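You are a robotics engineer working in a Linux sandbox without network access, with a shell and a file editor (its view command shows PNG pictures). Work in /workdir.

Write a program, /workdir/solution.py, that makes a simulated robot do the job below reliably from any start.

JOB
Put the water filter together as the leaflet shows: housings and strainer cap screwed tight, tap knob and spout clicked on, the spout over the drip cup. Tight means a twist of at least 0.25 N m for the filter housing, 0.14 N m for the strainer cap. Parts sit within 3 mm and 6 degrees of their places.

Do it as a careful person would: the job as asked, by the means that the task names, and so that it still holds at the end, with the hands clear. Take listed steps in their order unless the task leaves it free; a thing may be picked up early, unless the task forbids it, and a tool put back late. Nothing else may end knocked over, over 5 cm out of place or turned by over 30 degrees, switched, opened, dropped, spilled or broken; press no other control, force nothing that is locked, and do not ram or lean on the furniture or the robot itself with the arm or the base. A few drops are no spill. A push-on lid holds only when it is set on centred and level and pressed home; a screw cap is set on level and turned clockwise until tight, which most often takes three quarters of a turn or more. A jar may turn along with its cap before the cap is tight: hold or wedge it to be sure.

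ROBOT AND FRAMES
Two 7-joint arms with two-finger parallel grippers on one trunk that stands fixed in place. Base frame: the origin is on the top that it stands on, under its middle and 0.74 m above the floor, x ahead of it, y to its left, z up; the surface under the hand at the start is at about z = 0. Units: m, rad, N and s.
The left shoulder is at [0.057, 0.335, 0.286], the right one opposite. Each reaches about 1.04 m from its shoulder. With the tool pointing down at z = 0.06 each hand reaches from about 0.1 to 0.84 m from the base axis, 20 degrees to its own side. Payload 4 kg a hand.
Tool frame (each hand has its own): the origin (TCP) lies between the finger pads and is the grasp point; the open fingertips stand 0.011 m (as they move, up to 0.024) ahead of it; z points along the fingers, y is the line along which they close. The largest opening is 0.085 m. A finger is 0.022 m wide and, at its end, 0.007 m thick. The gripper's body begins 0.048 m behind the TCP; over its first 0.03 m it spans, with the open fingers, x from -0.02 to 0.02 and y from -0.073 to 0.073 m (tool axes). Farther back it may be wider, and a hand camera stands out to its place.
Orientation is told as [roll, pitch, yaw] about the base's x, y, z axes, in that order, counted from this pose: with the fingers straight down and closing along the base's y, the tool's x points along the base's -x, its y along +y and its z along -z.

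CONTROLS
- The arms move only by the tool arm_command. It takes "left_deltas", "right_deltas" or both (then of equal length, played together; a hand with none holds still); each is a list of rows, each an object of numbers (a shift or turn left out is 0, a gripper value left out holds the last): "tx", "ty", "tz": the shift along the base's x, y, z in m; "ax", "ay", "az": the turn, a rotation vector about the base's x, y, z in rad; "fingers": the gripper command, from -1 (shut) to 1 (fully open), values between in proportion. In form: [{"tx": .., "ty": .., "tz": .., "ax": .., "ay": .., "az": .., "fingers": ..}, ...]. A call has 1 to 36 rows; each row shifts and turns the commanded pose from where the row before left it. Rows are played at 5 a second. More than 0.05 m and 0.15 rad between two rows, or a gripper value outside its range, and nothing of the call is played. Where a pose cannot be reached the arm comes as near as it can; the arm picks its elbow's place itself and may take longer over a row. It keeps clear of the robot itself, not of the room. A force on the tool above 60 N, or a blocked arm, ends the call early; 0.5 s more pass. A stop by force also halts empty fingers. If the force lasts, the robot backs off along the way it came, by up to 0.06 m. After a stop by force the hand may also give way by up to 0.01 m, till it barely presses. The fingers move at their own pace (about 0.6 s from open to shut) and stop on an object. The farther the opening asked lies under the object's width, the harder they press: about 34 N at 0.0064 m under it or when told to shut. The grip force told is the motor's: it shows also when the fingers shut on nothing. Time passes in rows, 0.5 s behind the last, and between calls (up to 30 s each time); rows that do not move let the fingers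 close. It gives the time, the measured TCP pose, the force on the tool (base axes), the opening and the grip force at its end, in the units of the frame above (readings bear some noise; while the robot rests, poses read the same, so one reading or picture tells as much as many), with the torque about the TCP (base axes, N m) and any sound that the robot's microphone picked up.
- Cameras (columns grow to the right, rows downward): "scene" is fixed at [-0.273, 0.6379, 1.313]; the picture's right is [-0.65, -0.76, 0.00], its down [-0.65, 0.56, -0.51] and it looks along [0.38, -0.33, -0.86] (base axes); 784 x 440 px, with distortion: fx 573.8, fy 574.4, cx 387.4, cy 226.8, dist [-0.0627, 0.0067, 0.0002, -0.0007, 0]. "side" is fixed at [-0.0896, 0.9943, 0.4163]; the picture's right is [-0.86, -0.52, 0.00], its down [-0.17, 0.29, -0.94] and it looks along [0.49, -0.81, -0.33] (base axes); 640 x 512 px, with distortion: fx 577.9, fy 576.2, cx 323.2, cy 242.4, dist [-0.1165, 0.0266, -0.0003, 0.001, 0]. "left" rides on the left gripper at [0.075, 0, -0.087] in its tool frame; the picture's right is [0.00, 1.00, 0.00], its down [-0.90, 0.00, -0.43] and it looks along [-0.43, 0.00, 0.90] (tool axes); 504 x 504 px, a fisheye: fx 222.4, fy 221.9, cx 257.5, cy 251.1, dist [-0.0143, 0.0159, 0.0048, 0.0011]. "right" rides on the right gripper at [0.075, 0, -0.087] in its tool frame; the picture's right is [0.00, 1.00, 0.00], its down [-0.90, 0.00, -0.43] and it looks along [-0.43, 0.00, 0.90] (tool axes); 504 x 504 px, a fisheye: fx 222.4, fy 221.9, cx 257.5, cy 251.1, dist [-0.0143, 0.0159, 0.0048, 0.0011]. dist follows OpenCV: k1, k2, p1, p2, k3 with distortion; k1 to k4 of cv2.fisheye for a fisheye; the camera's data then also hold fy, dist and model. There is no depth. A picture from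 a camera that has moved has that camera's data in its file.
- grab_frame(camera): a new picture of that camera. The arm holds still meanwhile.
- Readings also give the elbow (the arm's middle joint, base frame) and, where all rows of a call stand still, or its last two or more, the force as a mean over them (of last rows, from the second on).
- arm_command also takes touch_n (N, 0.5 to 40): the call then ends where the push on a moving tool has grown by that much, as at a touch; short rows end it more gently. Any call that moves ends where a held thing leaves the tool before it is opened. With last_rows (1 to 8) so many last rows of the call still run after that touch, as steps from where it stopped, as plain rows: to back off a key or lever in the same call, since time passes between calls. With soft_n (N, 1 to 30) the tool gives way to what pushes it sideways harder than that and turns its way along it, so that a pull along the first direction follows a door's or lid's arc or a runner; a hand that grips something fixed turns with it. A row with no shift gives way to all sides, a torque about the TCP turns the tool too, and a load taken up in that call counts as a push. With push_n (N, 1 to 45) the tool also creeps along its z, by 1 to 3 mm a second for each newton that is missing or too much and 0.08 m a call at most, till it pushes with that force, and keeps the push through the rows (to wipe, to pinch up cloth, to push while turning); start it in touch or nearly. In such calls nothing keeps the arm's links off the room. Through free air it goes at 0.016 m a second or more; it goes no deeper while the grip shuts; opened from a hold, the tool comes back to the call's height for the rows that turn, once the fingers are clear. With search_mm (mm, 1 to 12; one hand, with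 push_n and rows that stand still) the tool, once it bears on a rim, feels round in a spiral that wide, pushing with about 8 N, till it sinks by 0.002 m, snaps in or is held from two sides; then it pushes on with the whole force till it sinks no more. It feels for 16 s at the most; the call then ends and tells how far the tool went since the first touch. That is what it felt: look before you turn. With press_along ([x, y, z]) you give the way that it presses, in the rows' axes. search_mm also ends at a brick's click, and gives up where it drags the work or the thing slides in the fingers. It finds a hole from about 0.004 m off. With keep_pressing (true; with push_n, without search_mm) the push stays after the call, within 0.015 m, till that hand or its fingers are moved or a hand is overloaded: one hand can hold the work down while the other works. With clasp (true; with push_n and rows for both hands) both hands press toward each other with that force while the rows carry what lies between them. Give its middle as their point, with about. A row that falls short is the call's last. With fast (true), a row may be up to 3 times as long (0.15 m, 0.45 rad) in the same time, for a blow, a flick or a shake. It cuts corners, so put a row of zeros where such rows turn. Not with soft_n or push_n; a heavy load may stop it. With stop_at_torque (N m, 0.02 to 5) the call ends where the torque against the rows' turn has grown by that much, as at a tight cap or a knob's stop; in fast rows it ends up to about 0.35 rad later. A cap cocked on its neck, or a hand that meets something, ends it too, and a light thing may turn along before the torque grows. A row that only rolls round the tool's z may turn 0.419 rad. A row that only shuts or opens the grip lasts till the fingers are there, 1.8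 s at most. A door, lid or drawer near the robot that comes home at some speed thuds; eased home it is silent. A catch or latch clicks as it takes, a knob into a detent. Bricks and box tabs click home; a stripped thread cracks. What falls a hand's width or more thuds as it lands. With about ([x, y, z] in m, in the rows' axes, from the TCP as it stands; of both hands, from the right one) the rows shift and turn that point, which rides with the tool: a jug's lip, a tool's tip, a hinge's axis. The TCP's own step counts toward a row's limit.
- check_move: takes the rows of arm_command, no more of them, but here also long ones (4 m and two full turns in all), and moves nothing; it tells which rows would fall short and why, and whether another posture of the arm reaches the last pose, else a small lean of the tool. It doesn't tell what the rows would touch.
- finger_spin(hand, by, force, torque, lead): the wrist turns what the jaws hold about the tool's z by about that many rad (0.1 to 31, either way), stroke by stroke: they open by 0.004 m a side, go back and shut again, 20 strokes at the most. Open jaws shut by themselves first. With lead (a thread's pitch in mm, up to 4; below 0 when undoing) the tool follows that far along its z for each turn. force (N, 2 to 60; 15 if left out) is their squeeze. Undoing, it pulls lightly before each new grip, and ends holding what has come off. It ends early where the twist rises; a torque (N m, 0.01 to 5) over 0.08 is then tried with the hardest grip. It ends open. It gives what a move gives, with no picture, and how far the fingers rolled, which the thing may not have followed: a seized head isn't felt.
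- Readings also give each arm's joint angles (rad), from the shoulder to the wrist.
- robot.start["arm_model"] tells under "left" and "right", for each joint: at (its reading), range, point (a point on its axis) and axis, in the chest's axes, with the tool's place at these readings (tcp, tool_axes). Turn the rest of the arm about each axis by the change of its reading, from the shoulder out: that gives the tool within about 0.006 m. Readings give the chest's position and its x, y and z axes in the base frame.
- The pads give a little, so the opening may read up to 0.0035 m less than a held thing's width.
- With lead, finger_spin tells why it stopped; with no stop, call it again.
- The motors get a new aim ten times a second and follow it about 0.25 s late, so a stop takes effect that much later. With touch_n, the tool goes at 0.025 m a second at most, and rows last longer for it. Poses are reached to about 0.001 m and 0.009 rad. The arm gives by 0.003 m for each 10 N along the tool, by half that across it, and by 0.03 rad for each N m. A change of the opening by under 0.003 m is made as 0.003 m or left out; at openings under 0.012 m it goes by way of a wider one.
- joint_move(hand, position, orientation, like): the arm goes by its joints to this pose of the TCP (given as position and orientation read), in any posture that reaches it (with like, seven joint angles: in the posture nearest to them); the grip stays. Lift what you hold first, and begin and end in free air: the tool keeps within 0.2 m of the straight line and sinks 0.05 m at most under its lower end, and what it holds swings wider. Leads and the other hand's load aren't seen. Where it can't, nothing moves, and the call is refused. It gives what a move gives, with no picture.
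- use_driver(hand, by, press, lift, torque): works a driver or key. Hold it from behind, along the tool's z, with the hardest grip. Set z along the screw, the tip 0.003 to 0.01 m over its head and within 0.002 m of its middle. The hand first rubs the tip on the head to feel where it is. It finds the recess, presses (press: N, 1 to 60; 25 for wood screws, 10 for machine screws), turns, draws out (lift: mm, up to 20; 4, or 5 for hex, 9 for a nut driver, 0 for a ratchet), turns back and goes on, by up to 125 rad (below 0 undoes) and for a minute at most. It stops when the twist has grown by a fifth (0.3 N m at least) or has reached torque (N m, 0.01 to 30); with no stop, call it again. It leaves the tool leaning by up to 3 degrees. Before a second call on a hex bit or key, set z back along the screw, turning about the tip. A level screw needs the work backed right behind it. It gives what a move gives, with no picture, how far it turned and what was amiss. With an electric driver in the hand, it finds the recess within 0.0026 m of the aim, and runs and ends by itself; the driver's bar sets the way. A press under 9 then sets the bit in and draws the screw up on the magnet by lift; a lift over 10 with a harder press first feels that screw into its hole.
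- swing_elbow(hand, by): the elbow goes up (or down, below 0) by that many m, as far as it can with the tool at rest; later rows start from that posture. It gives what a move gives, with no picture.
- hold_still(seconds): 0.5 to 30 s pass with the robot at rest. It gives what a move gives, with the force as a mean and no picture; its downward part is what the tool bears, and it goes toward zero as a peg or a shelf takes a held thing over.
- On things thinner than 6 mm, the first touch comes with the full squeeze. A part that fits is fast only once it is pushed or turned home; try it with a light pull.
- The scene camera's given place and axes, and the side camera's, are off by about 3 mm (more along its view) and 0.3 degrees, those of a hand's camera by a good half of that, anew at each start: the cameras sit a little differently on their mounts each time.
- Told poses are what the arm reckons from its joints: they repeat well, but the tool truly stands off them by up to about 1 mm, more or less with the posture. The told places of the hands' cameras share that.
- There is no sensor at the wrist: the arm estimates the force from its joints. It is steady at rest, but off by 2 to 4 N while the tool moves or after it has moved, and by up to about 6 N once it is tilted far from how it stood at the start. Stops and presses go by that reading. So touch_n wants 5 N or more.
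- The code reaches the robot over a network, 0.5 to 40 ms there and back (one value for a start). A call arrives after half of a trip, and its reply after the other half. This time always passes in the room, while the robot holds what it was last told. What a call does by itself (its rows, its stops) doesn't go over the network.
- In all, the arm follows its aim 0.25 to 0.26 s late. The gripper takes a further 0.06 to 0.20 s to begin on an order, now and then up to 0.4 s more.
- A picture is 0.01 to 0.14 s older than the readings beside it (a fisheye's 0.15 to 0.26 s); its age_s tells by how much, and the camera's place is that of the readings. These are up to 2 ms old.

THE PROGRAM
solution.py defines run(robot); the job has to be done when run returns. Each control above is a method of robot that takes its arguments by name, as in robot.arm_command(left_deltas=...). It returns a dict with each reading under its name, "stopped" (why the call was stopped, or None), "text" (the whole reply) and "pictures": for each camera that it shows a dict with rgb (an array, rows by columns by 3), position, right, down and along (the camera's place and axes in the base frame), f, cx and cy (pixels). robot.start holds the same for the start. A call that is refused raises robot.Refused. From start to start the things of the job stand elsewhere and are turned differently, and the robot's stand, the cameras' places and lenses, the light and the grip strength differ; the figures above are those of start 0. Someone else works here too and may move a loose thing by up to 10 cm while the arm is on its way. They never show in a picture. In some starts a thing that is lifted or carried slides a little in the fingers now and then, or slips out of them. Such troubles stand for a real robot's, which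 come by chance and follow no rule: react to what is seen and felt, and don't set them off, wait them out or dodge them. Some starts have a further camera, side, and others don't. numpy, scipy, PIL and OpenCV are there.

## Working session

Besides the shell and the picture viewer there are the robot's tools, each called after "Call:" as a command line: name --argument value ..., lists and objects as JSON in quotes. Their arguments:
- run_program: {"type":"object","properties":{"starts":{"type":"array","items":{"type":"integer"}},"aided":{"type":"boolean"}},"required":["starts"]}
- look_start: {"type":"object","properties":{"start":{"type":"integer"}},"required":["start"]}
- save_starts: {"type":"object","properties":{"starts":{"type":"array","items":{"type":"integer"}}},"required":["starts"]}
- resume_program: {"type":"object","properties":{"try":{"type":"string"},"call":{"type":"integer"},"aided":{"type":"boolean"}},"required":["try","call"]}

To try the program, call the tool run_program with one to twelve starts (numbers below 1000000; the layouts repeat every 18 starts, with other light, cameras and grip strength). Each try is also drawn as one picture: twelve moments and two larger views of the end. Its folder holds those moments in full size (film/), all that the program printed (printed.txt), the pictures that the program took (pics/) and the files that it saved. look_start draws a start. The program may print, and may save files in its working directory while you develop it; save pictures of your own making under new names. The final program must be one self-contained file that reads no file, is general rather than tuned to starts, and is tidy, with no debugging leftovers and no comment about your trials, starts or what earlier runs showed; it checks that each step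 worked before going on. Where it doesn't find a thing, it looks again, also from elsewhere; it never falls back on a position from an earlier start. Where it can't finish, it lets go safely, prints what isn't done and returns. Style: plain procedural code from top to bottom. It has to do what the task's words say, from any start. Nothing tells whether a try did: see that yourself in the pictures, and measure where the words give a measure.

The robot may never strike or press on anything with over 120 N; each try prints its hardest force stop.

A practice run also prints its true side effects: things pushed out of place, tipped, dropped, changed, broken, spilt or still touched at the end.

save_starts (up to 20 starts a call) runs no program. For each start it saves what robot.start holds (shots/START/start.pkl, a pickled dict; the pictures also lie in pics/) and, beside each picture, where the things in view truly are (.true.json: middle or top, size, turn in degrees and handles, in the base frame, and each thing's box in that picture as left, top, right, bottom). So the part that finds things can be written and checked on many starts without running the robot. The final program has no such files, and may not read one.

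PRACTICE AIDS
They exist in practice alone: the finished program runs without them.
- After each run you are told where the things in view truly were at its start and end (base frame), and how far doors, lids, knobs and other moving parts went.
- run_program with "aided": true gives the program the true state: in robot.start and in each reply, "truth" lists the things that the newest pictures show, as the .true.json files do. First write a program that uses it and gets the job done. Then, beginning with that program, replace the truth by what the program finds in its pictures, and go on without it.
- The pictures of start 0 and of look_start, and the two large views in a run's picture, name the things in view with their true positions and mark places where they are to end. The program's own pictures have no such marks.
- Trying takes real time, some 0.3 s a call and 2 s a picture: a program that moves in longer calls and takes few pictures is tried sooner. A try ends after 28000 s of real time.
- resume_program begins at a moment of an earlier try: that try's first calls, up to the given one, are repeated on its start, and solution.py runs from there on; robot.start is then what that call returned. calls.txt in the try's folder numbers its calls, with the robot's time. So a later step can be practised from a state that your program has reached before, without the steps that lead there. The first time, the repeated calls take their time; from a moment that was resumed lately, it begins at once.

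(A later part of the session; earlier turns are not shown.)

```bash
cd /workdir; cat src/a_core.py src/b_things.py
```

```text
"""Puts the water filter together, step by step as on its leaflet.

Both hand cameras survey the table. Every thing is found by fitting its outline to the pictures,
and is looked at again just before it is gripped, while it is held and after it is let go.
"""
import itertools

import cv2
import numpy as np
from scipy.spatial.transform import Rotation

X, Y, Z = np.eye(3)
HANDS = ('left', 'right')
DOWN = np.diag([-1., 1., -1.])
OPEN = .0853

# What is known of the robot and the room; run() fills it.
W = {}


# ---------------------------------------------------------------- geometry

def unit(v):
    return v / (np.linalg.norm(v, axis=-1, keepdims=True) + 1e-12)


def spin(axis, angle):
    """Rotation matrices about one axis, for any array of angles."""
    cross = np.cross(np.eye(3), axis)
    angle = np.asarray(angle, float)[..., None, None]
    return np.eye(3) + np.sin(angle) * cross + (1 - np.cos(angle)) * (cross @ cross)


def turn(vector):
    return Rotation.from_rotvec(vector).as_matrix()


def turn_between(a, b):
    return Rotation.from_matrix(b @ a.T).as_rotvec()


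def circle(n):
    return np.arange(n) * 2 * np.pi / n


def pose(p=(0, 0, 0), R=np.eye(3)):
    """4 x 4 poses from positions and rotations, which may be stacked."""
    p = np.asarray(p, float)
    T = np.zeros(np.broadcast_shapes(p.shape[:-1], R.shape[:-2]) + (4, 4))
    T[..., :3, :3], T[..., :3, 3], T[..., 3, 3] = R, p, 1
    return T


def carry(T, points):
    """Points given in the frame T, in the frame that T is given in."""
    return np.asarray(points, float) @ np.swapaxes(T[..., :3, :3], -1, -2) + T[..., None, :3, 3]


def shifted(T, shift):
    moved = T.copy()
    moved[..., :3, 3] += shift
    return moved


def raised(T, height):
    return shifted(T, np.multiply.outer(height, Z))


def backed(T, distance):
    """Tool poses drawn back along the fingers."""
    return shifted(T, -T[..., :3, 2] * np.asarray(distance)[..., None])


def apart(a, b):
    return np.linalg.norm(a[..., :3, 3] - b[..., :3, 3], axis=-1)


def box(centre, half, R=np.eye(3)):
    return pose(centre, R), np.array(half, float)


def rod(a, b, radius):
    a, b = np.array(a, float), np.array(b, float)
    axis = unit(b - a)
    side = unit(np.cross(axis, (.3, .5, .7)))
    frame = pose((a + b) / 2, np.c_[side, np.cross(axis, side), axis])
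    return frame, np.array([radius, np.linalg.norm(b - a) / 2])


def post(x, y, low, high, radius):
    return rod((x, y, low), (x, y, high), radius)


def gap(points, solids, far=.12):
    """Distance from each point to the nearest box or rod, negative inside; capped at far."""
    flat = points.reshape(-1, 3).astype(np.float32)
    nearest = np.full(len(flat), far, np.float32)
    for T, half in solids:
        extent = np.abs(T[:3, :3]) @ half[[0, -2, -1]] + far
        near = np.flatnonzero(np.abs(flat[:, 1] - T[1, 3]) < extent[1])
        near = near[(np.abs(flat[near, 0] - T[0, 3]) < extent[0]) & (flat[near, 2] - T[2, 3] < extent[2])]
        local = np.abs(T[:3, :3].T @ (flat[near] - T[:3, 3]).T)
        if len(half) == 2:
            local = np.stack([np.hypot(local[0], local[1]), local[2]])
        out = local - half[:, None]
        distance = np.sqrt((np.maximum(out, 0) ** 2).sum(0)) + np.minimum(out.max(0), 0)
        nearest[near] = np.minimum(nearest[near], distance)
    return nearest.reshape(points.shape[:-1])


# ---------------------------------------------------------------- the robot's build

UPPER_ARM, FOREARM, WRIST = .4208, .3143, .3095
TRUNK = [post(0, 0, 0, .09, .05), box((-.022, 0, .101), (.099, .032, .013)),
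         rod((0, 0, .11), (-.19, 0, .84), .019), post(.06, .33, 0, .34, .05), post(.06, -.33, 0, .34, .05)]


def load_arms(start):
    chest = np.array(start['chest position'])
    W['arm'] = {}
    for hand, side in zip(HANDS, (1, -1)):
        model = start['arm_model'][hand]
        axes = Rotation.from_matrix(np.array(model['tool_axes']).T).as_matrix()
        W['arm'][hand] = dict(at=np.array(model['at']), range=np.array(model['range']),
                              point=chest + model['point'], axis=unit(np.array(model['axis'])),
                              tool=pose(chest + model['tcp'], axes), side=side,
                              shoulder=chest + (.06, .33 * side, 0),
                              sign=np.array([-side, 1, side, 1, side, 1, side]))


def forward(hand, q):
    """The tool's pose and the elbow's place for stacked joint angles."""
    arm = W['arm'][hand]
    T = np.eye(4)
    for i, (point, axis) in enumerate(zip(arm['point'], arm['axis'])):
        R = spin(axis, q[..., i] - arm['at'][i])
        T = T @ pose(point - R @ point, R)
        if i == 3:
            elbow = carry(T, [point])[..., 0, :]
    return T @ arm['tool'], elbow


def inverse(hand, T):
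    """Joint angles with the elbow up, and how far they keep from their limits (below 0: out of reach)."""
    arm = W['arm'][hand]
    R, aim = T[..., :3, :3], T[..., :3, 3]
    for _ in range(3):
        d = aim - WRIST * R[..., 2] - arm['shoulder']
        bend = np.arccos(np.clip(((d * d).sum(-1) - UPPER_ARM ** 2 - FOREARM ** 2) / (2 * UPPER_ARM * FOREARM), -1, 1))
        pan = np.arctan2(d[..., 1], d[..., 0])
        lean = (np.arctan2(np.hypot(d[..., 0], d[..., 1]), d[..., 2])
                - np.arctan2(FOREARM * np.sin(bend), UPPER_ARM + FOREARM * np.cos(bend)))
        rest = np.swapaxes(spin(Z, pan) @ spin(Y, lean + bend), -1, -2) @ R @ np.diag([-1., -1., 1.])
        flip = np.where(rest[..., 0, 2] < 0, -1, 1)
        q = arm['sign'] * np.stack([pan, lean, 0 * pan, bend,
                                    np.arctan2(flip * rest[..., 1, 2], flip * rest[..., 0, 2]),
                                    flip * np.arccos(np.clip(rest[..., 2, 2], -1, 1)),
                                    np.arctan2(flip * rest[..., 2, 1], -flip * rest[..., 2, 0])], -1)
        miss = T[..., :3, 3] - forward(hand, q)[0][..., :3, 3]
        aim = aim + miss
    slack = np.minimum(q - arm['range'][:, 0], arm['range'][:, 1] - q).min(-1)
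    return q, np.minimum(slack, bend - .35) - (np.linalg.norm(miss, axis=-1) > .003)


def tip(width):
    """How far the fingertips stand ahead of the TCP at this opening."""
    return .024 - .057 * (.995 - np.sqrt(1 - (width / .114 - .1) ** 2))


def finger_balls(width):
    """Balls (x, y, z, radius in the tool frame) that cover the two finger pads."""
    y, z = width / 2, tip(width)
    balls = [(x, y + out, z, 0) for x in (-.011, .011) for out in (0, .007)]
    balls += [(x, y + .0035, z - .0035, .0035) for x in (-.0075, 0, .0075)]
    balls += [(x, y + r, z - back, r) for x in (-.0065, .0065) for back, r in ((.011, .005), (.02, .0055), (.029, .0065))]
    return np.array(balls + [(a, -b, c, r) for a, b, c, r in balls])


def hand_balls(width):
    """Balls that cover the finger links, the gripper's body, the camera and the wrist."""
    y, z, wide = width / 2, tip(width), width / OPEN
    knuckle, crank = np.array([y + .017, z - .051]), np.array([.053 + .006 * wide, -.064 - .024 * wide])
    balls = [(x, *place, .0145) for x in (-.004, .004) for place in (knuckle, (knuckle + crank) / 2, crank)]
    balls += [(0, y + .008, z - .041, .011), (0, .022, -.068, .021), (0, .03, -.092, .024),
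              (-.05, .009, -.094, .015), (-.05, .009, -.11, .015), (.055, .026, -.152, .022), (.079, .006, -.1, .023)]
    balls += [(a, -b, c, r) for a, b, c, r in balls]
    balls += [(0, 0, -.068, .021), (.05, 0, -.125, .022), (0, 0, -.122, .042)]
    return np.array(balls + [(0, 0, back, .048) for back in (-.16, -.195, -.23, -.27, -.31)])


def robot_balls(hand, q, balls):
    """Centres and radii of the given tool-frame balls and of balls along the arm, for stacked joint angles."""
    T, elbow = forward(hand, q)
    wrist = T[..., :3, 3] - WRIST * T[..., :3, 2]
    links = [end[..., None, :] + np.linspace(first, 1, 6)[:, None] * (elbow - end)[..., None, :]
             for end, first in ((W['arm'][hand]['shoulder'], .36), (wrist, .16))]
    return np.concatenate([carry(T, balls[:, :3]), *links], -2), np.r_[balls[:, 3], [.058] * 12]


# ---------------------------------------------------------------- the things

# Weights on the logarithms of red, green and blue: the sum drops by about 1 on leaving that colour.
WHITE, PALE, BLACK, GREY = (0, 0, 2.5), (0, 0, 5), (0, -1.4, 0), (0, -2.5, 0)
RED, TEAL, BLUE, BRASS, GREEN = (1.6, -1.6, 0), (-1.3, .6, .7), (-.6, -1.6, 2.2), (5, 1, -6), (-4, 8, -4)
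PAPER, CHROME = (4, 0, 0), (4, -8, 4)


def outline(points, tangent, colour, face=(0, 0, 0), wall=(0, 0, 0), radius=0):
    """Rows of point, tangent, face normal, wall normal, colour and radius.

    A row is an edge in a picture if just one of face and wall is turned to the camera;
    a row with a radius is the side of a tube and always is.
    """
    return np.hstack([np.broadcast_to(np.array(a, float), (len(points), 3)) for a in (points, tangent, face, wall, colour)]
                     + [np.full((len(points), 1), radius)])


def rim(x, y, z, radius, colour, up=1, solid=True, n=28):
    """A circle with the colour inside it, or outside it if the radius is negative."""
    out = spin(Z, circle(n)) @ X
    return outline((x, y, z) + abs(radius) * out, np.sign(radius) * up * np.cross(Z, out), colour, up * Z, out * solid)


def tube(points, radius, colour):
    tangent = unit(np.gradient(points, axis=0))
    return np.vstack([outline(points, way * tangent, colour, radius=radius) for way in (1, -1)])


def drum(low, high, radius, colour, x=0, y=0):
    axis = np.linspace((x, y, low + .003), (x, y, high - .003), max(2, int((high - low) / .006)))
    return np.vstack([rim(x, y, high, radius, colour), rim(x, y, low, radius, colour, -1), tube(axis, radius, colour)])


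def hoop(z, radius, colour):
    """A band 3 mm wide around a drum, of which only the near half shows."""
    out = spin(Z, circle(16)) @ X
    return np.vstack([outline((z + up * .0015) * Z + radius * out, up * np.cross(Z, out), colour, wall=out) for up in (1, -1)])


def panel(x, y, z, half_x, half_y, colour, step, solid=False):
    rows = []
    for out, along in ((X, Y), (Y, -X), (-X, -Y), (-Y, X)):
        depth, length = np.abs([out, along]) @ (half_x, half_y, 0)
        offsets = np.linspace(-1, 1, max(2, int(2 * length / step)))[:, None] * (length - min(step, length) / 2)
        rows.append(outline((x, y, z) + out * depth + offsets * along, along, colour, Z, out * solid))
    return np.vstack(rows)


def reframe(rows, T):
    return np.hstack([carry(T, rows[:, :3]), (rows[:, 3:12].reshape(-1, 3) @ T[:3, :3].T).reshape(-1, 9), rows[:, 12:]])


def round_part(radius, length, rows, sure, **more):
    """sure: from this match on a picture surely shows it. holds: stretches of its axis to grip, with the width there."""
    half = length / 2
    return dict(dict(radius=radius, half=half, outline=np.vstack(rows), sure=sure, solids=[post(0, 0, -half, half, radius)],
                     holds=[(max(-half, half - .023), half, 2 * radius)], opening=2 * radius + .011), **more)


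def cartridge(colour, hole, sure):
    holes = [rim(0, 0, end * .0475, .0065, hole, end, False, 12) for end in (1, -1)]
    return round_part(.017, .095, [drum(-.0475, .0475, .017, colour), *holes], sure, either_way=True)


# Places on the base, in its own frame: x runs along it, and z counts from the table.
DECK = .036
SOCKETS = [(x, .0335) for x in (-.12, -.04, .04)]
NECK, TAP, CUP_RING, SPOUT_SOCKET = (-.12, -.0505), (.04, -.0505), (.13, -.0385), (.13, .0415)

# The spout's own frame stands at the foot of its stem, and its outlet lies toward -x.
GOOSENECK = np.array([(0, 0, z) for z in np.arange(.06, .1, .006)]
                     + [(-.03 + .03 * np.cos(a), 0, .101 + .03 * np.sin(a)) for a in np.linspace(0, np.pi / 2, 8)]
                     + [(x, 0, .131) for x in np.arange(-.036, -.062, -.006)]
                     + [(-.065 - .015 * np.sin(a), 0, .116 + .015 * np.cos(a)) for a in np.linspace(0, np.pi / 2, 5)]
                     + [(-.08, 0, z) for z in (.11, .104, .098)])
SPOUT_ON_TRAY = pose((.101, -.06, .004), spin(Y, -.035))
BOARD = pose((.0765, 0, .1325), spin(Y, -np.pi / 3))

# A part's own frame stands at its middle, with z up as it is fitted.
KINDS = {
    'ring': round_part(.0275, .005, [tube(spin(Z, circle(32)) @ X * .025, .0025, RED)], .5, either_way=True, opening=.015),
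    'sediment cartridge': cartridge(WHITE, BLACK, .55),
    'carbon cartridge': cartridge(BLACK, GREY, .6),
    'mineral cartridge': cartridge(TEAL, BLACK, .45),
    'housing': round_part(.027, .106, [drum(.03, .053, .027, WHITE), drum(-.053, -.035, .027, WHITE),
                                       rim(0, 0, -.053, -.0225, WHITE, -1, False)], .45),
    'strainer': round_part(.0085, .032, [*[hoop(z, .0085, BRASS) for z in (-.013, 0, .013)],
                                         tube(np.outer((-.013, -.011, -.001, .001, .011, .013), Z), .0085, BRASS)],
                           .35, either_way=True, blurred=drum(-.016, .008, .0085, BRASS)),
    'cap': round_part(.018, .03, [drum(-.015, .015, .018, BLACK)], .6),
    'knob': round_part(.016, .022, [drum(-.011, .011, .016, BLUE)], .5),
    'cup': round_part(.024, .024, [rim(0, 0, .012, radius, WHITE, solid=False) for radius in (.024, -.0205)], .52),
    'spout': dict(outline=np.vstack([tube(GOOSENECK, .005, CHROME), drum(.02, .055, .011, CHROME)[28:],
                                     rim(0, 0, .055, .011, CHROME, solid=False, n=48)]),
                  sure=.4, shiny=True, holds=[(.08, .107, .01), (.02, .052, .022)], opening=.034,
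                  solids=[post(0, 0, 0, .056, .0115), post(0, 0, .056, .12, .006), post(-.08, 0, .09, .13, .006),
                          rod((0, 0, .11), (-.02, 0, .131), .007), rod((-.015, 0, .131), (-.08, 0, .131), .006)]),
    'base': dict(outline=np.vstack([panel(0, 0, DECK, .1675, .0775, PALE, .016, True),
                                    panel(-.04, -.0055, DECK, .026, .004, BLACK, .005),
                                    panel(.04, -.0055, DECK, .026, .004, TEAL, .005),
                                    *[rim(*place, .054, .021, GREY, n=20) for place in SOCKETS],
                                    rim(*NECK, .058, .0094, GREY, solid=False, n=16),
                                    rim(*CUP_RING, .041, .0284, GREY),
                                    rim(*SPOUT_SOCKET, .053, .0066, BLACK, solid=False, n=16)]),
                 solids=[box((0, 0, DECK / 2), (.1675, .0775, DECK / 2)), *[post(*s, DECK, .054, .022) for s in SOCKETS],
                         post(*NECK, DECK, .058, .014), post(*TAP, DECK, .048, .004), post(*CUP_RING, DECK, .041, .0285),
                         post(*SPOUT_SOCKET, DECK, .053, .011)]),
    'tray': dict(outline=panel(0, 0, .012, .14, .11, GREEN, .016),
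                 solids=[box((0, 0, .002), (.14, .11, .002))]
                 + [box((s * .138, 0, .006), (.002, .11, .006)) for s in (1, -1)]
                 + [box((0, s * .108, .006), (.14, .002, .006)) for s in (1, -1)]),
    'rails': dict(solids=[box((0, side * .009, .0085), (.031, .002, .0045)) for side in (1, -1)]),
    'leaflet': dict(outline=reframe(np.vstack([panel(0, 0, 0, .153, .21, PAPER, .025),
                                               panel(-.1075, -.1005, 0, .0345, .0755, GREY, .008)]), BOARD),
                    solids=[(BOARD @ pose((0, 0, -.06)), np.array([.155, .212, .062]))]),
}


# The leaflet's steps: the part, what it is called, and its pose on the base when it is set on.
STEPS = ([('ring', f'sealing ring {n}', pose((*place, .0385))) for n, place in enumerate(SOCKETS, 1)]
         + [(f'{name} cartridge', f'{name} cartridge', pose((*place, .0835)))
            for name, place in zip(('sediment', 'carbon', 'mineral'), SOCKETS)]
         + [('housing', f'housing {n}', pose((*place, .103))) for n, place in enumerate(SOCKETS, 1)]
         + [('strainer', 'mesh strainer', pose((*NECK, .052))), ('cap', 'strainer cap', pose((*NECK, .064))),
            ('knob', 'tap knob', pose((*TAP, .051))), ('cup', 'drip cup', pose((*CUP_RING, .048))),
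            ('spout', 'spout', pose((*SPOUT_SOCKET, .0375), spin(Z, np.pi / 2)))])

# Pitch of the thread, and the twist that shows that it is tight.
THREADS = {'housing': (.003, .45), 'cap': (.002, .33)}
CLICKS = ('knob', 'spout')
# How far above its seat a part is let go, where the fingers cannot follow it down.
LET_GO = {'ring': .024, 'strainer': .004}


def solids_of(things, kinds=KINDS):
    return [(thing['pose'] @ T, half) for thing in things if thing['kind'] in kinds
            for T, half in KINDS[thing['kind']]['solids']]
```

```bash
cd /workdir; cat src/c_vision.py src/d_find.py
```

```text
# ---------------------------------------------------------------- pictures

def eye(view):
    """The camera's pose, corrected for how it sits on its mount."""
    return view['told'] @ W['mount'][view['hand']]


def project(view, points):
    T = eye(view)
    x, y, z = np.moveaxis((points - T[:3, 3]) @ T[:3, :3], -1, 0)
    off = np.hypot(x, y) + 1e-9
    angle = np.minimum(np.arctan2(off, z), 1.5)
    scale = angle * np.polyval(view['lens'], angle ** 2) / off
    return np.stack([x * scale, y * scale], -1) * view['focus'] + view['middle']


def make_view(picture, hand, readings):
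    """A picture as logarithms of its colours, with a fourth layer that is 0 where it shows the robot."""
    axes = Rotation.from_matrix(np.c_[picture['right'], picture['down'], picture['along']]).as_matrix()
    view = dict(hand=hand, told=pose(picture['position'], axes), lens=np.r_[picture['dist'][::-1], 1],
                focus=np.array([picture['f'], picture['fy']]), middle=np.array([picture['cx'], picture['cy']]))
    clear = np.zeros(picture['rgb'].shape[:2], np.uint8)
    cv2.circle(clear, view['middle'].astype(int), int(.475 * len(clear)), 1, -1)
    around = unit(np.array([d for d in itertools.product((-1, 0, 1), repeat=3) if any(d)]))
    for arm in HANDS:
        width = max(readings[arm + '_gripper_width'], 0)
        balls = np.vstack([finger_balls(width), hand_balls(width)])
        balls = balls[balls[:, 2] > (-.09 if arm == hand else -1)]
        for centre, radius in zip(*robot_balls(arm, np.array(readings[arm + '_joint angles']), balls)):
            blot(clear, view, centre + (radius + .001) * around)
    for T, half in TRUNK:
        for z in np.linspace(-1, 1, 12):
            section = around * np.r_[half[[0, -2]], 0] + (0, 0, z * half[-1])
            blot(clear, view, carry(T, np.vstack([section, section + (0, 0, half[-1] / 6 * (z < 1))])))
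    view['image'] = np.dstack([np.log(picture['rgb'].astype(np.float32) + 10), cv2.erode(clear, np.ones((3, 3)))])
    return view


def blot(mask, view, points):
    """Clears the part of the mask that a small convex body covers."""
    T = eye(view)
    if (unit(points - T[:3, 3]) @ T[:3, 2]).max() > .3:
        cv2.fillConvexPoly(mask, cv2.convexHull(project(view, points).round().astype(np.int32)), 0)


def sample(view, points):
    where = project(view, points).astype(np.float32)
    return cv2.remap(view['image'], where[..., 0], where[..., 1], cv2.INTER_LINEAR)


def silhouette(kind, T, camera):
    """The edges of a thing as seen from there: their places, outward directions and colours."""
    far = np.linalg.norm(camera - T[:3, 3]) > .32
    rows = reframe(KINDS[kind]['blurred' if far and 'blurred' in KINDS[kind] else 'outline'], T)
    back = unit(camera - rows[:, :3])
    facing = (rows[:, 6:9] * back).sum(1)
    shown = (rows[:, 15] > 0) | ((facing > 0) != ((rows[:, 9:12] * back).sum(1) > 0))
    out = np.cross(rows[:, 3:6], back) * np.where((facing > 0) | (rows[:, 15] > 0), 1, -1)[:, None]
    shown &= np.linalg.norm(out, axis=1) > .3
    out = unit(out[shown])
    return rows[shown, :3] + out * rows[shown, 15:], out, rows[shown, 12:15]


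def fall(kind, change, colour):
    """How much a change in the picture looks like leaving this colour; on chrome any change counts a little."""
    amount = (change[..., :3] * colour).sum(-1)
    return np.maximum(amount, 2 * np.abs(change[..., 2])) if 'shiny' in KINDS[kind] else amount


def edges(thing, view, reach, others):
    """Looks across the thing's outline, reach pixels each way, for the edge in the picture.

    Gives for each point in plain sight its place, its outward direction, the size of a pixel there,
    how many pixels farther out the edge lies and how clear that edge is.
    """
    camera = eye(view)[:3, 3]
    points, out, colour = silhouette(thing['kind'], thing['pose'], camera)
    distance = np.linalg.norm(camera - points, axis=1)
    line_of_sight = points[:, None] + np.geomspace(.006, .3, 22)[:, None] * ((camera - points) / distance[:, None])[:, None]
    keep = (gap(line_of_sight, others, .002) > .001).all(1) & (distance < .7)
    if not keep.any():
        return np.zeros((0, 3)), np.zeros((0, 3)), *np.zeros((3, 0))
    points, out, colour, pixel = points[keep], out[keep], colour[keep], distance[keep] / view['focus'][0]
    steps = np.arange(-reach - 2, reach + 2.1, .5)
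    across = sample(view, points[:, None] + steps[:, None] * (out * pixel[:, None])[:, None])
    drop = fall(thing['kind'], across[:, :-6] - across[:, 6:], colour[:, None])
    slope = fall(thing['kind'], across[:, 1:-5] - across[:, 5:-1] + across[:, 2:-4] - across[:, 4:-2], colour[:, None]) * .75
    steps = steps[3:-3]
    peak = (slope[:, 1:-1] >= slope[:, :-2]) & (slope[:, 1:-1] >= slope[:, 2:])
    merit = peak * np.minimum(slope[:, 1:-1], 1.2) * (1 - .4 * (steps[1:-1] / reach) ** 2)
    i, at = np.arange(len(points)), merit.argmax(1) + 1
    before, top, after = slope[i, at - 1], slope[i, at], slope[i, at + 1]
    offset = steps[at] + .25 * np.clip((after - before) / np.maximum(2 * top - before - after, 1e-6), -1, 1)
    clarity = np.clip(drop[i, at], 0, 1) * (merit[i, at - 1] > 0)
    keep = across[:, len(steps) // 2 - 1:len(steps) // 2 + 8, 3].min(1) > .99
    clarity *= across[i, at, 3] * across[i, at + 6, 3]
    return points[keep], out[keep], pixel[keep], offset[keep], clarity[keep]


def normal_equations(thing, view, reach, others, centre):
    """Least-squares terms for a shift of the thing and a turn about the centre; wild points count little."""
    points, out, pixel, offset, clarity = edges(thing, view, reach, others)
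    J = np.hstack([out, np.cross(points - centre, out)]) / pixel[:, None]
    weight = clarity ** 2 / (1 + (offset / (.35 * reach)) ** 2)
    return J.T @ (J * weight[:, None]), J.T @ (offset * weight)


def fit(thing, views, spread, others=(), reaches=(5, 4, 3, 2, 2), frame=None):
    """Moves the thing onto its outline in the pictures, and gives how well it then matches (0 to 1).

    spread tells how far it may be off: shifts along and turns about the axes of frame.
    """
    frame = pose(thing['pose'][:3, 3]) if frame is None else frame
    centre, axes = frame[:3, 3], np.kron(np.eye(2), frame[:3, :3])
    stiffness = axes @ np.diag(1 / np.square(spread)) @ axes.T
    moved = np.zeros(6)
    for reach in reaches:
        terms = [normal_equations(thing, view, reach, others, centre) for view in views]
        step = np.linalg.solve(stiffness + sum(t[0] for t in terms), sum(t[1] for t in terms) - stiffness @ moved)
        thing['pose'] = pose(centre + step[:3], turn(step[3:])) @ shifted(thing['pose'], -centre)
        centre, moved = centre + step[:3], moved + step
    return match(thing, views, others)


def match(thing, views, others=()):
    """The share of the thing's outline that the pictures bear out; what is hardly seen gets little."""
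    found = seen = 0
    for view in views:
        _, _, pixel, offset, clarity = edges(thing, view, 2, others)
        weight = np.minimum(1, .0015 / pixel) ** 2
        found += (weight * clarity * np.exp(-(offset / 1.8) ** 2)).sum()
        seen += weight.sum()
    return found / (seen + 6)


def in_sight(thing, view, others):
    """The share of the thing's outline that this picture could show."""
    return len(edges(thing, view, 2, others)[0]) / (len(silhouette(thing['kind'], thing['pose'], eye(view)[:3, 3])[0]) + 1)


def calibrate(thing, spread, views, others):
    """Finds how the hand cameras sit on their mounts, from views of one thing from many sides."""
    stiffness = np.diag(1 / np.square(np.r_[spread, np.tile((.001, .001, .002, .002, .002, .002), 2)]))
    moved = np.zeros(18)
    for hand, at in zip(HANDS, (6, 12)):
        moved[at:at + 6] = np.r_[W['mount'][hand][:3, 3], turn_between(np.eye(3), W['mount'][hand][:3, :3])]
    for reach in (4, 3, 2, 2, 2):
        A, b = stiffness.copy(), -stiffness @ moved
        centre = thing['pose'][:3, 3]
        for view in views:
            H, g = normal_equations(thing, view, reach, others, centre)
            R, lever = eye(view)[:3, :3], centre - eye(view)[:3, 3]
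            J, at = np.eye(6, 18), 6 + 6 * HANDS.index(view['hand'])
            J[:, at:at + 6] = -np.block([[R, np.cross(R.T, lever).T], [np.zeros((3, 3)), R]])
            A, b = A + J.T @ H @ J, b + J.T @ g
        step = np.linalg.solve(A, b)
        moved += step
        thing['pose'] = pose(centre + step[:3], turn(step[3:6]) @ thing['pose'][:3, :3])
        for hand, at in zip(HANDS, (6, 12)):
            W['mount'][hand] = pose(moved[at:at + 3], turn(moved[at + 3:at + 6]))


# ---------------------------------------------------------------- finding things

ON_TABLE = (.02, .02, .0002, .0005, .0005, .3)


def top_view(scan, height, cell):
    """The scanned area as seen from straight above, sharp for what lies at this height."""
    key = round(height / .006), cell
    if key not in scan['maps']:
        low, high = scan['area']
        cells = np.ceil((high - low) / cell / 6).astype(int)
        x, y = np.meshgrid(*[low[i] + (np.arange(cells[i]) * 6 + 2.5) * cell for i in (0, 1)], indexing='ij')
        points = np.stack([x, y, np.full_like(x, key[0] * .006)], -1)
        size = tuple(6 * cells[::-1])
        total, weights = 0, 1e-9
        for view in scan['views']:
            camera = eye(view)[:3, 3]
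            sight = points[:, :, None] + np.linspace(.04, .7, 8)[:, None] * (camera - points)[:, :, None]
            weight = (gap(sight, scan['screens'], .002) > 0).all(-1) * unit(camera - points)[..., 2] ** 5
            where = cv2.resize(project(view, points).astype(np.float32), size)
            flat = cv2.remap(view['image'], where[..., 0], where[..., 1], cv2.INTER_LINEAR)
            weight = cv2.resize(weight.astype(np.float32), size) * flat[..., 3] * cv2.blur(flat[..., 3], (9, 9)) ** 4
            if weight.max() > 0:
                usual = np.median(flat[::4, ::4, :3][weight[::4, ::4] >= .2 * weight[::4, ::4].max()], 0)
                total, weights = total + (flat[..., :3] - usual) * weight[..., None], weights + weight[..., None]
        scan['maps'][key] = cv2.GaussianBlur(total / weights, (0, 0), .6)
    return scan['maps'][key]


def candidates(kind, stances, scan, cell, count, taken=()):
    """The most likely poses of a thing in the scanned area; stances are its poses at x = y = 0."""
    shape = np.array(top_view(scan, 0, cell).shape[:2])
    best, which, levels = np.full(shape, -9, np.float32), np.zeros(shape, int), {}
    border = int(.36 / cell)
    for n, stance in enumerate(stances):
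        points, out, colours = silhouette(kind, stance, np.array([.001, .002, 50]))
        chosen = np.linspace(0, len(points) - 1, min(len(points), 60)).astype(int)
        total = np.zeros(shape, np.float32)
        for point, way, colour in zip(points[chosen], out[chosen], colours[chosen]):
            key = round(point[2] / .006), tuple(colour)
            if key not in levels:
                levels[key] = np.pad(top_view(scan, point[2], cell) @ colour.astype(np.float32), border, 'edge')
            (a, b), (c, d) = [border + np.round(point[:2] / cell + by * way[:2]).astype(int) for by in (-.8, 1.6)]
            drop = levels[key][a:a + shape[0], b:b + shape[1]] - levels[key][c:c + shape[0], d:d + shape[1]]
            total += np.clip(drop, -.3, .8, out=drop)
        total /= len(chosen) + 1
        which[total > best] = n
        best = np.maximum(best, total)
    places = np.dstack([*(scan['area'][0][:, None, None] + cell * np.indices(shape)), np.zeros(shape)])
    best[gap(places + stances[0][:3, 3], taken, .006) < .005] = -9
    found = []
    for _ in range(count):
        i, j = np.unravel_index(best.argmax(), shape)
        if best[i, j] > .08:
            found.append(shifted(stances[which[i, j]], places[i, j]))
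        cv2.circle(best, (int(j), int(i)), 8, -9, -1)
    return found
def make_scan(views, low, high):
    return dict(views=views, area=np.array([low, high], float), maps={}, screens=solids_of(W['things'], ['leaflet']))


def things_of(kind):
    return [thing for thing in W['things'] if thing['kind'] == kind]


def covers(thing, p, margin=0.):
    """Whether a point lies over the base or a tray."""
    half = KINDS[thing['kind']]['solids'][0][1]
    return (np.abs((p - thing['pose'][:3, 3]) @ thing['pose'][:3, :2]) < half[:2] + margin).all()


def floor_under(p):
    return max([0] + [height for kind, height in (('tray', .004), ('base', DECK)) for t in things_of(kind) if covers(t, p)])


def find_large(kind, scan, yaws, count=1):
    found = []
    for T in candidates(kind, pose(R=spin(Z, yaws)), scan, .005, count + 3):
        thing = dict(kind=kind, pose=T)
        thing['match'] = fit(thing, scan['views'], ON_TABLE, scan['screens'], (8, 6, 5, 4, 3, 2))
        found.append(thing)
    kept = []
    for thing in sorted(found, key=lambda t: -t['match']):
        if thing['match'] > .25 and all(np.linalg.norm(thing['pose'][:3, 3] - t['pose'][:3, 3]) > .2 for t in kept):
            kept.append(thing)
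    return kept[:count]


def find_table(scan):
    """The table's two corners: on each side, the first long straight edge on the way out from the robot."""
    flat = top_view(scan, 0, .005)
    grid = [scan['area'][0, axis] + .005 * np.arange(flat.shape[axis]) for axis in (0, 1)]
    inner = np.array([(-.03, -.5), (.62, .38)])
    corners = np.zeros((2, 2))
    for axis, other, share in ((0, 1, 65), (1, 0, 35)):
        band = np.moveaxis(flat, axis, 0)[:, (grid[other] > inner[0, other]) & (grid[other] < inner[1, other])]
        step, where = np.percentile(np.abs(band[2:] - band[:-2]).sum(-1), share, axis=1), grid[axis][1:-1]
        for side, beyond in enumerate((inner[0, axis] - where, where - inner[1, axis])):
            strength = step * (beyond > 0)
            corners[side, axis] = where[np.argmin(np.where(strength > .4 * strength.max(), beyond, 9))]
    return corners


def stances_of(kind):
    """The ways a part can rest on a level surface at height 0, in groups that are searched together."""
    spec, yaws = KINDS[kind], spin(Z, circle(64))
    if kind == 'ring':
        return [pose((0, 0, .0105))[None], pose((0, 0, .0025))[None]]
    if kind == 'spout':
        return [pose(R=yaws @ spin(Y, -.035)), pose((0, 0, .011), np.vstack([yaws @ spin(X, way * 1.62) for way in (1, -1)]))]
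    return [pose((0, 0, spec['half']))[None], pose((0, 0, spec['radius']), yaws[:32:2] @ spin(Y, np.pi / 2))]


def rest_spread(thing):
    return ON_TABLE if abs(thing['pose'][2, 2]) > .9 else (.02, .02, .001, .015, .015, .3)


def views_near(views, p):
    """The nearest few pictures in which the robot does not hide this place."""
    def remoteness(view):
        return np.linalg.norm(eye(view)[:3, 3] - p) + 1 - sample(view, p[None, None])[0, 0, 3]
    return sorted(views, key=remoteness)[:5]


def settle(thing, views, others, reaches=(4, 3, 2, 2)):
    """Fits a resting part to the pictures, trying also the ways of resting that look much like this one."""
    T, floor = thing['pose'], floor_under(thing['pose'][:3, 3])
    options = [T]
    if thing['kind'] == 'housing':
        options.append(T @ pose(R=spin(X, np.pi)))
    if thing['kind'] == 'ring' and abs(T[2, 2]) > .99:
        options = [pose((*T[:2, 3], floor + height)) for height in (.0025, .0105)[:1 + (0 < floor < DECK)]]
    if thing['kind'] == 'strainer':
        options += [shifted(stance, (*T[:2, 3], floor)) for group in stances_of('strainer') for stance in group[::2]]
    options = [dict(thing, pose=option) for option in options]
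    for option in options:
        option['match'] = fit(option, views, rest_spread(option), others, reaches)
    thing.update(max(options, key=lambda option: option['match']))


def core(thing):
    """Points well inside the thing."""
    return np.vstack([carry(T, np.outer(np.linspace(-.8, .8, 5) * half[-1], Z)) for T, half in solids_of([thing])])


def screens(without=None):
    """What can hide a thing from a camera."""
    return solids_of([thing for thing in W['things'] if thing is not without and thing['kind'] not in ('tray', 'rails')])


def find_parts(kind, scan, count, share):
    """Adds up to so many parts of one kind to the known things, if their match is this share of a sure one."""
    found = []
    for floor in (.002, DECK):
        solids = screens() + TRUNK
        guesses = [tray['pose'] @ pose(R=spin(Z, yaw)) @ SPOUT_ON_TRAY
                   for tray in things_of('tray') for yaw in (0, np.pi) if kind == 'spout']
        for stances in stances_of(kind) if len(found) < count else ():
            for T in candidates(kind, raised(stances, floor), scan, .0025, 4 * count + 1, solids):
                lift = floor_under(T[:3, 3]) - floor
                guesses += [raised(T, lift)] if abs(lift) < .01 else []
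        fitted = [dict(kind=kind, pose=T) for T in guesses]
        for thing in fitted:
            settle(thing, views_near(scan['views'], thing['pose'][:3, 3]), solids)
        for thing in sorted(fitted, key=lambda t: -t['match']):
            if len(found) < count and thing['match'] > share * KINDS[kind]['sure'] and gap(core(thing), screens()).min() > .002:
                found.append(thing)
                W['things'].append(thing)
    return found
```

```bash
cd /workdir; cat src/e_move.py src/g_plan.py
```

```text
# ---------------------------------------------------------------- moving

PARK = np.array([0, -.25, 0, 1, 0, 1.9, 0])
# Hands and loads travel at this height or above, well clear of any loose part.
HIGH = .15
# The last look at a part is taken from this far back along the fingers.
NEAR = .05


def call(control, **arguments):
    """Works one of the robot's controls, keeps its readings and tells whether it ran to its end."""
    W['now'] = getattr(W['robot'], control)(**arguments)
    return not W['now']['stopped']


def other(hand):
    return HANDS[hand == 'left']


def joints(hand):
    return np.array(W['now'][hand + '_joint angles'])


def width(hand):
    return W['now'][hand + '_gripper_width']


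def tool(hand):
    R = Rotation.from_euler('xyz', W['now'][hand + '_orientation']).as_matrix()
    return pose(W['now'][hand + '_position'], R @ DOWN)


def play(hand, rows, **options):
    return all(call('arm_command', **{hand + '_deltas': rows[i:i + 36]}, **options) for i in range(0, len(rows), 36))


def fingers(opening):
    return [{'fingers': float(np.clip(2 * opening / OPEN - 1, -1, 1))}]


def rows_of(shift, twist, step):
    count = max(1, int(np.ceil(np.linalg.norm(shift) / step)), int(np.ceil(np.linalg.norm(twist) / .141)))
    return [dict(zip(('tx', 'ty', 'tz', 'ax', 'ay', 'az'), (np.r_[shift, twist] / count).tolist()))] * count


def line(hand, T, step=.03, **options):
    here = tool(hand)
    return play(hand, rows_of(T[:3, 3] - here[:3, 3], turn_between(here[:3, :3], T[:3, :3]), step), **options)


def feel(hand, T, step=.005, force=7, near=.002):
    """Goes straight toward the pose until something is touched, and gives how far it stays short."""
    left = apart(tool(hand), T)
    for _ in range(4):
        arrived = line(hand, T, step, touch_n=force)
        before, left = left, apart(tool(hand), T)
        if arrived or left < near or before - left < .001:
            break
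    return left


def arm_solids(hand, q):
    T, elbow = forward(hand, q)
    wrist = backed(T, WRIST)[:3, 3]
    return [rod(W['arm'][hand]['shoulder'], elbow, .065), rod(elbow, wrist, .06), rod(wrist, backed(T, -.025)[:3, 3], .1)]


def room(without=None):
    """All that stands still: the trunk, the things, the table, and walls to its right and ahead of it."""
    (_, right), (front, left) = W['table']
    return (TRUNK + solids_of([thing for thing in W['things'] if thing is not without])
            + [box((0, 0, -.5), (2, 2, .5)), box((0, right - .5, 0), (2, .5, 2)), box((front + .5, 0, 0), (.5, 2, 2)),
               box((0, left + .53, 0), (2, .5, .1))])


def clearance(hand, q, balls, solids):
    centres, radii = robot_balls(hand, q, balls)
    return gap(centres, solids, .085) - radii


def load_balls():
    """Balls, in the tool frame, that cover the part in the hand."""
    held = [dict(kind=thing['kind'], pose=thing['held']) for thing in W['things'] if 'held' in thing]
    return [np.c_[carry(T, np.outer(np.linspace(-1, 1, 6) * max(half[1] - half[0] / 2, 0), Z)), [half[0]] * 6]
            for T, half in solids_of(held)]


def route(hand, goal):
    """The quickest clear way to these joint angles, as a list of joint angles, or None."""
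    start, shoulder = joints(hand), W['arm'][hand]['shoulder']
    balls = np.vstack([finger_balls(max(width(hand), 0)), hand_balls(max(width(hand), 0)), *load_balls()])
    tallest = .115 if things_of('leaflet') else .28
    solids = (room(next((thing for thing in W['things'] if 'held' in thing), None))
              + arm_solids(other(hand), joints(other(hand))) + [box((0, 0, 0), (2, 2, tallest))])
    ends = np.array([start, goal])
    end_poses, end_room = forward(hand, ends)[0], clearance(hand, ends, balls, solids).min(1)
    stops = []
    for q, T in zip(ends, end_poses):
        out = (backed(T, WRIST)[:3, 3] - shoulder) * (1, 1, 0)
        lifts = [up * Z + pull * (.42 * unit(out) - out) for up, pull in ((.07, 0), (.16, 0), (.12, .6), (.26, 1))]
        above, slack = inverse(hand, shifted(np.array([T] * len(lifts)), np.array(lifts)))
        above[:, 6] = q[6]
        stops.append([None, *above[slack > .03]])
    hubs = [None] + [np.r_[pan, lean, 0, 1.5, 0, 1.64 - lean, (start[6] + goal[6]) / 2]
                     for pan, lean in itertools.product((start[0], (start[0] + goal[0]) / 2, goal[0], 0), (.2, -.1))]
    ways = [[q for q in (start, a, hub, b, goal) if q is not None] for a, hub, b in itertools.product(stops[0], hubs, stops[1])]
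    known, best, least = {}, None, .012
    for way in sorted(ways, key=lambda way: (np.abs(np.diff(way, axis=0)).max(1) + .3).sum()):
        lack = 0
        for a, b in zip(way, way[1:]):
            key = a.tobytes(), b.tobytes()
            if key not in known and lack < least:
                q = np.linspace(a, b, 4 + int(np.abs(b - a)[:6].max() / .04 + abs(b - a)[6] / .15))
                wanted = (end_room - .3 * np.abs(end_room) + .2 * apart(forward(hand, q)[0][:, None], end_poses)).min(1)
                known[key] = (np.minimum(wanted, .02) - clearance(hand, q, balls, solids).min(1)).max()
            lack = max(lack, known.get(key, 0))
        if lack <= 0:
            return way[1:]
        if lack < least:
            best, least = way[1:], lack
    return best


def swing(hand, goal):
    """Goes by the joints, in pieces so short that the tool neither sinks nor strays on them."""
    for pieces in range(1, 8):
        q = np.linspace(joints(hand), goal, 8 * pieces + 1)
        path = forward(hand, q)[0]
        parts = np.array([path[i:i + 9, :3, 3] for i in range(0, 8 * pieces, 8)])
        if ((parts[:, ::8, 2].min(1) - parts[:, :, 2].min(1)).max() < .03
                and np.linalg.norm(parts[:, 4] - parts[:, ::8].mean(1), axis=1).max() < .12):
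            break
    try:
        return all(call('joint_move', hand=hand, position=T[:3, 3].tolist(), like=like.tolist(),
                        orientation=Rotation.from_matrix(T[:3, :3] @ DOWN).as_euler('xyz').tolist())
                   for T, like in zip(path[8::8], q[8::8]))
    except W['robot'].Refused:
        return False


def travel_by_joints(hand, goal):
    if np.abs(goal - joints(hand)).max() < .08 and apart(forward(hand, goal)[0], tool(hand)) < .002:
        return True
    way = route(hand, goal)
    return way is not None and all(swing(hand, q) for q in way)


def park(hand):
    return np.abs(joints(hand) - PARK).max() < .2 or travel_by_joints(hand, PARK)


def travel(hand, T):
    """Brings the tool to a pose high over the table, with the other arm out of the way."""
    goal, slack = inverse(hand, T)
    return slack > 0 and park(other(hand)) and travel_by_joints(hand, goal)


def look(hand):
    call('hold_still', seconds=.5)
    return make_view(W['robot'].grab_frame(camera=hand)['pictures'][hand], hand, W['now'])


# ---------------------------------------------------------------- choosing grips

def grips_of(kind):
    """The ways to hold a part: tool poses in its frame, the width between the pads, and how poor each hold is."""
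    spec, grips = KINDS[kind], []
    if kind == 'ring':
        for side, roll, pitch, depth in itertools.product((1, -1), np.arange(-3, 4) * .14, (0, .14, -.14), (.003, .0018)):
            T = backed(pose((0, side * .025, 0), spin(X, roll) @ spin(Y, pitch) @ DOWN), tip(.006) - depth)
            grips.append((T, .007, 2 * abs(roll) + 4 * abs(pitch) + 1.2 * (depth < .002)))
    else:
        balls = np.vstack([finger_balls(spec['opening']), hand_balls(spec['opening'])])
        tilts = np.radians([0] + [way * tilt for tilt in (10, 20, 30, 38, 46, 55, 72, 90) for way in (1, -1)])
        depths = (.001, .006) if spec['opening'] < .04 else (.005, .011)
        for (low, high, across), tilt, below, depth in itertools.product(spec['holds'], tilts, (.003, .008, .013), depths):
            for yaw in [0] if kind != 'spout' else circle(2 if across < .015 else 4):
                T = backed(pose((high - below) * Z, spin(Z, yaw) @ spin(Y, tilt) @ DOWN), tip(across) - depth)
                x, _, z = carry(np.linalg.inv(T), np.outer(np.arange(low + .0005, high, .001), Z)).T
                contact = .001 * ((np.abs(x) < .0105) & (z < tip(across) - .0005)).sum()
                if contact > .006 and (gap(carry(T, balls[:, :3]), spec['solids']) > balls[:, 3]).all():
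                    grips.append((T, across, 2 * max(0, 1 - contact / .018) + .5 * (kind == 'spout') * (yaw < 3 or across > .015)))
        if kind in ('housing', 'cap', 'knob', 'cup'):
            grips += [(pose(R=spin(X, np.pi)) @ T, across, poor) for T, across, poor in grips if -.9 < T[2, 2] < -.1]
    return [np.array(column) for column in zip(*grips)]


def turns_of(kind, count=36):
    """The turns that leave a part looking the same."""
    turns = pose(R=spin(Z, circle(1 if kind == 'spout' else count)))
    return np.vstack([turns, pose(R=spin(X, np.pi)) @ turns]) if 'either_way' in KINDS[kind] else turns


def over(T):
    """The pose at the height of travel from which the tool comes to T: down first, then along its fingers."""
    near = backed(T, NEAR)
    return raised(near, np.maximum(0, HIGH - backed(near, -.024)[..., 2, 3]))


def lift_of(kind, T):
    """How far a part at this pose is raised to come to the height of travel."""
    ends = [S[2, 3] - abs(S[2, 2]) * half[1] - np.hypot(*S[2, :2]) * half[0] for S, half in solids_of([dict(kind=kind, pose=T)])]
    return max(.04, HIGH - min(ends))


def rate(hand, thing, tools, lift):
    """How awkward it is to grip or let go of the part with the tool at each of these poses; inf where it cannot be done."""
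    spec, flat = KINDS[thing['kind']], tools.reshape(-1, 4, 4)
    shut = .006 if thing['kind'] == 'ring' else spec['holds'][0][2]
    pads = np.vstack([finger_balls(spec['opening']), finger_balls(shut)[:4], finger_balls(shut)[13:17]])
    balls = np.vstack([pads, hand_balls(spec['opening'])])
    solids = room(thing) + arm_solids(other(hand), PARK)
    index = np.flatnonzero(flat[:, 2, 2] < -.5)
    T = flat[index]
    path = np.array([T, backed(T, .02), backed(T, NEAR), over(T), raised(T, .3 * lift), raised(T, lift)])
    q, slack = inverse(hand, path)
    good = (slack.min(0) > .04) & (np.abs(q - q[0])[..., 4:].max((0, 2)) < 1)
    tight = np.ones((2, len(T)))
    for step in q:
        room_left = clearance(hand, step[good], balls, solids)
        tight[:, good] = np.minimum(tight[:, good], [room_left[:, :len(pads)].min(1), room_left[:, len(pads):].min(1)])
        good &= (tight[0] > (.0003 if thing['kind'] == 'ring' else .0015)) & (tight[1] > .004)
    cost = .8 * np.arccos(np.clip(-T[:, 2, 2], -1, 1)) + .06 * np.abs(q[0, :, 6])
    for weight, amount, enough in ((1.2, tight[0], .006), (1.5, tight[1], .02), (1, slack.min(0), .3), (.7, np.abs(q[..., 5]).min(0), .45)):
        cost += weight * np.maximum(0, 1 - amount / enough)
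    for failed_hand, failed in W['failed']:
        cost += 2 * ((failed_hand == hand) & (apart(T, failed) < .03) & ((T[:, :3, :3] * failed[:3, :3]).sum((1, 2)) > 2.8))
    costs = np.full(len(flat), np.inf)
    costs[index[good]] = cost[good]
    return costs.reshape(tools.shape[:-2])


def rate_site(hand, thing, T, grips):
    """For each grip, the cost and the tool's pose at the best turn of the part, when it is at T."""
    tools = (T @ turns_of(thing['kind']))[None] @ grips[:, None]
    costs = rate(hand, thing, tools, lift_of(thing['kind'], T))
    return costs.min(1), tools[np.arange(len(grips)), costs.argmin(1)]


def free_spots(thing, lying, count):
    """Poses on the bare table in which a part can be put down on its way."""
    spec = KINDS[thing['kind']]
    x, y = np.meshgrid(np.arange(.12, W['table'][1, 0] - .1, .02), np.arange(W['table'][0, 1] + .15, W['table'][1, 1] - .07, .02))
    places = np.stack([x, y, np.full_like(x, .005)], -1).reshape(-1, 3)
    solids = TRUNK + solids_of([t for t in W['things'] if t is not thing])
    reach = np.abs([np.linalg.norm((places - W['arm'][hand]['shoulder'])[:, :2], axis=1) - .46 for hand in HANDS])
    merit = gap(places, solids, .08) - (.2 * np.maximum(0, reach - .18) + .02 * reach).sum(0)
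    stances = pose(spec['radius'] * Z, spin(Z, circle(6)) @ spin(Y, np.pi / 2)) if lying else [pose(spec['half'] * Z)]
    spots = []
    for _ in range(count):
        place = places[merit.argmax()] * (1, 1, 0)
        merit[np.linalg.norm(places - place, axis=1) < .1] = -9
        spots += [shifted(stance, place) for stance in stances]
    return [T for T in spots if gap(core(dict(thing, pose=T)) * (1, 1, 0) + .005 * Z, solids).min() > spec['radius'] + .02]


def plan_move(thing, goal):
    """The cost, hand, tool pose and width for picking a part up, and the spot to put it down on first, if it needs one."""
    grips, widths, poor = grips_of(thing['kind'])
    poor = {hand: poor + .25 * (hand != W['hand']) for hand in HANDS}
    picks = {hand: rate_site(hand, thing, thing['pose'], grips) for hand in HANDS}
    ends = {hand: rate_site(hand, thing, raised(goal, LET_GO.get(thing['kind'], 0)), grips)[0] for hand in HANDS}
    if thing['kind'] in CLICKS:
        ends = {hand: ends[hand] + 7 * (1 + grips[:, 2, 2]) for hand in HANDS}
    options = [(poor[hand] + picks[hand][0] + ends[hand], hand, None) for hand in HANDS]
    for lying in {'spout': (), 'ring': (False,)}.get(thing['kind'], (False, True)):
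        if min(cost.min() for cost, _, _ in options) < 3.5 + 2.5 * lying:
            break
        for spot in free_spots(thing, lying, 3 if lying else 5):
            there = {hand: rate_site(hand, thing, spot, grips)[0] for hand in HANDS}
            onward = min((poor[hand] + there[hand] + ends[hand]).min() for hand in HANDS)
            options += [(poor[hand] + picks[hand][0] + there[hand] + onward + .5, hand, spot) for hand in HANDS]
    cost, hand, spot = min(options, key=lambda option: option[0].min())
    best = cost.argmin()
    return (cost[best], hand, picks[hand][1][best], widths[best], spot) if np.isfinite(cost[best]) else None
```

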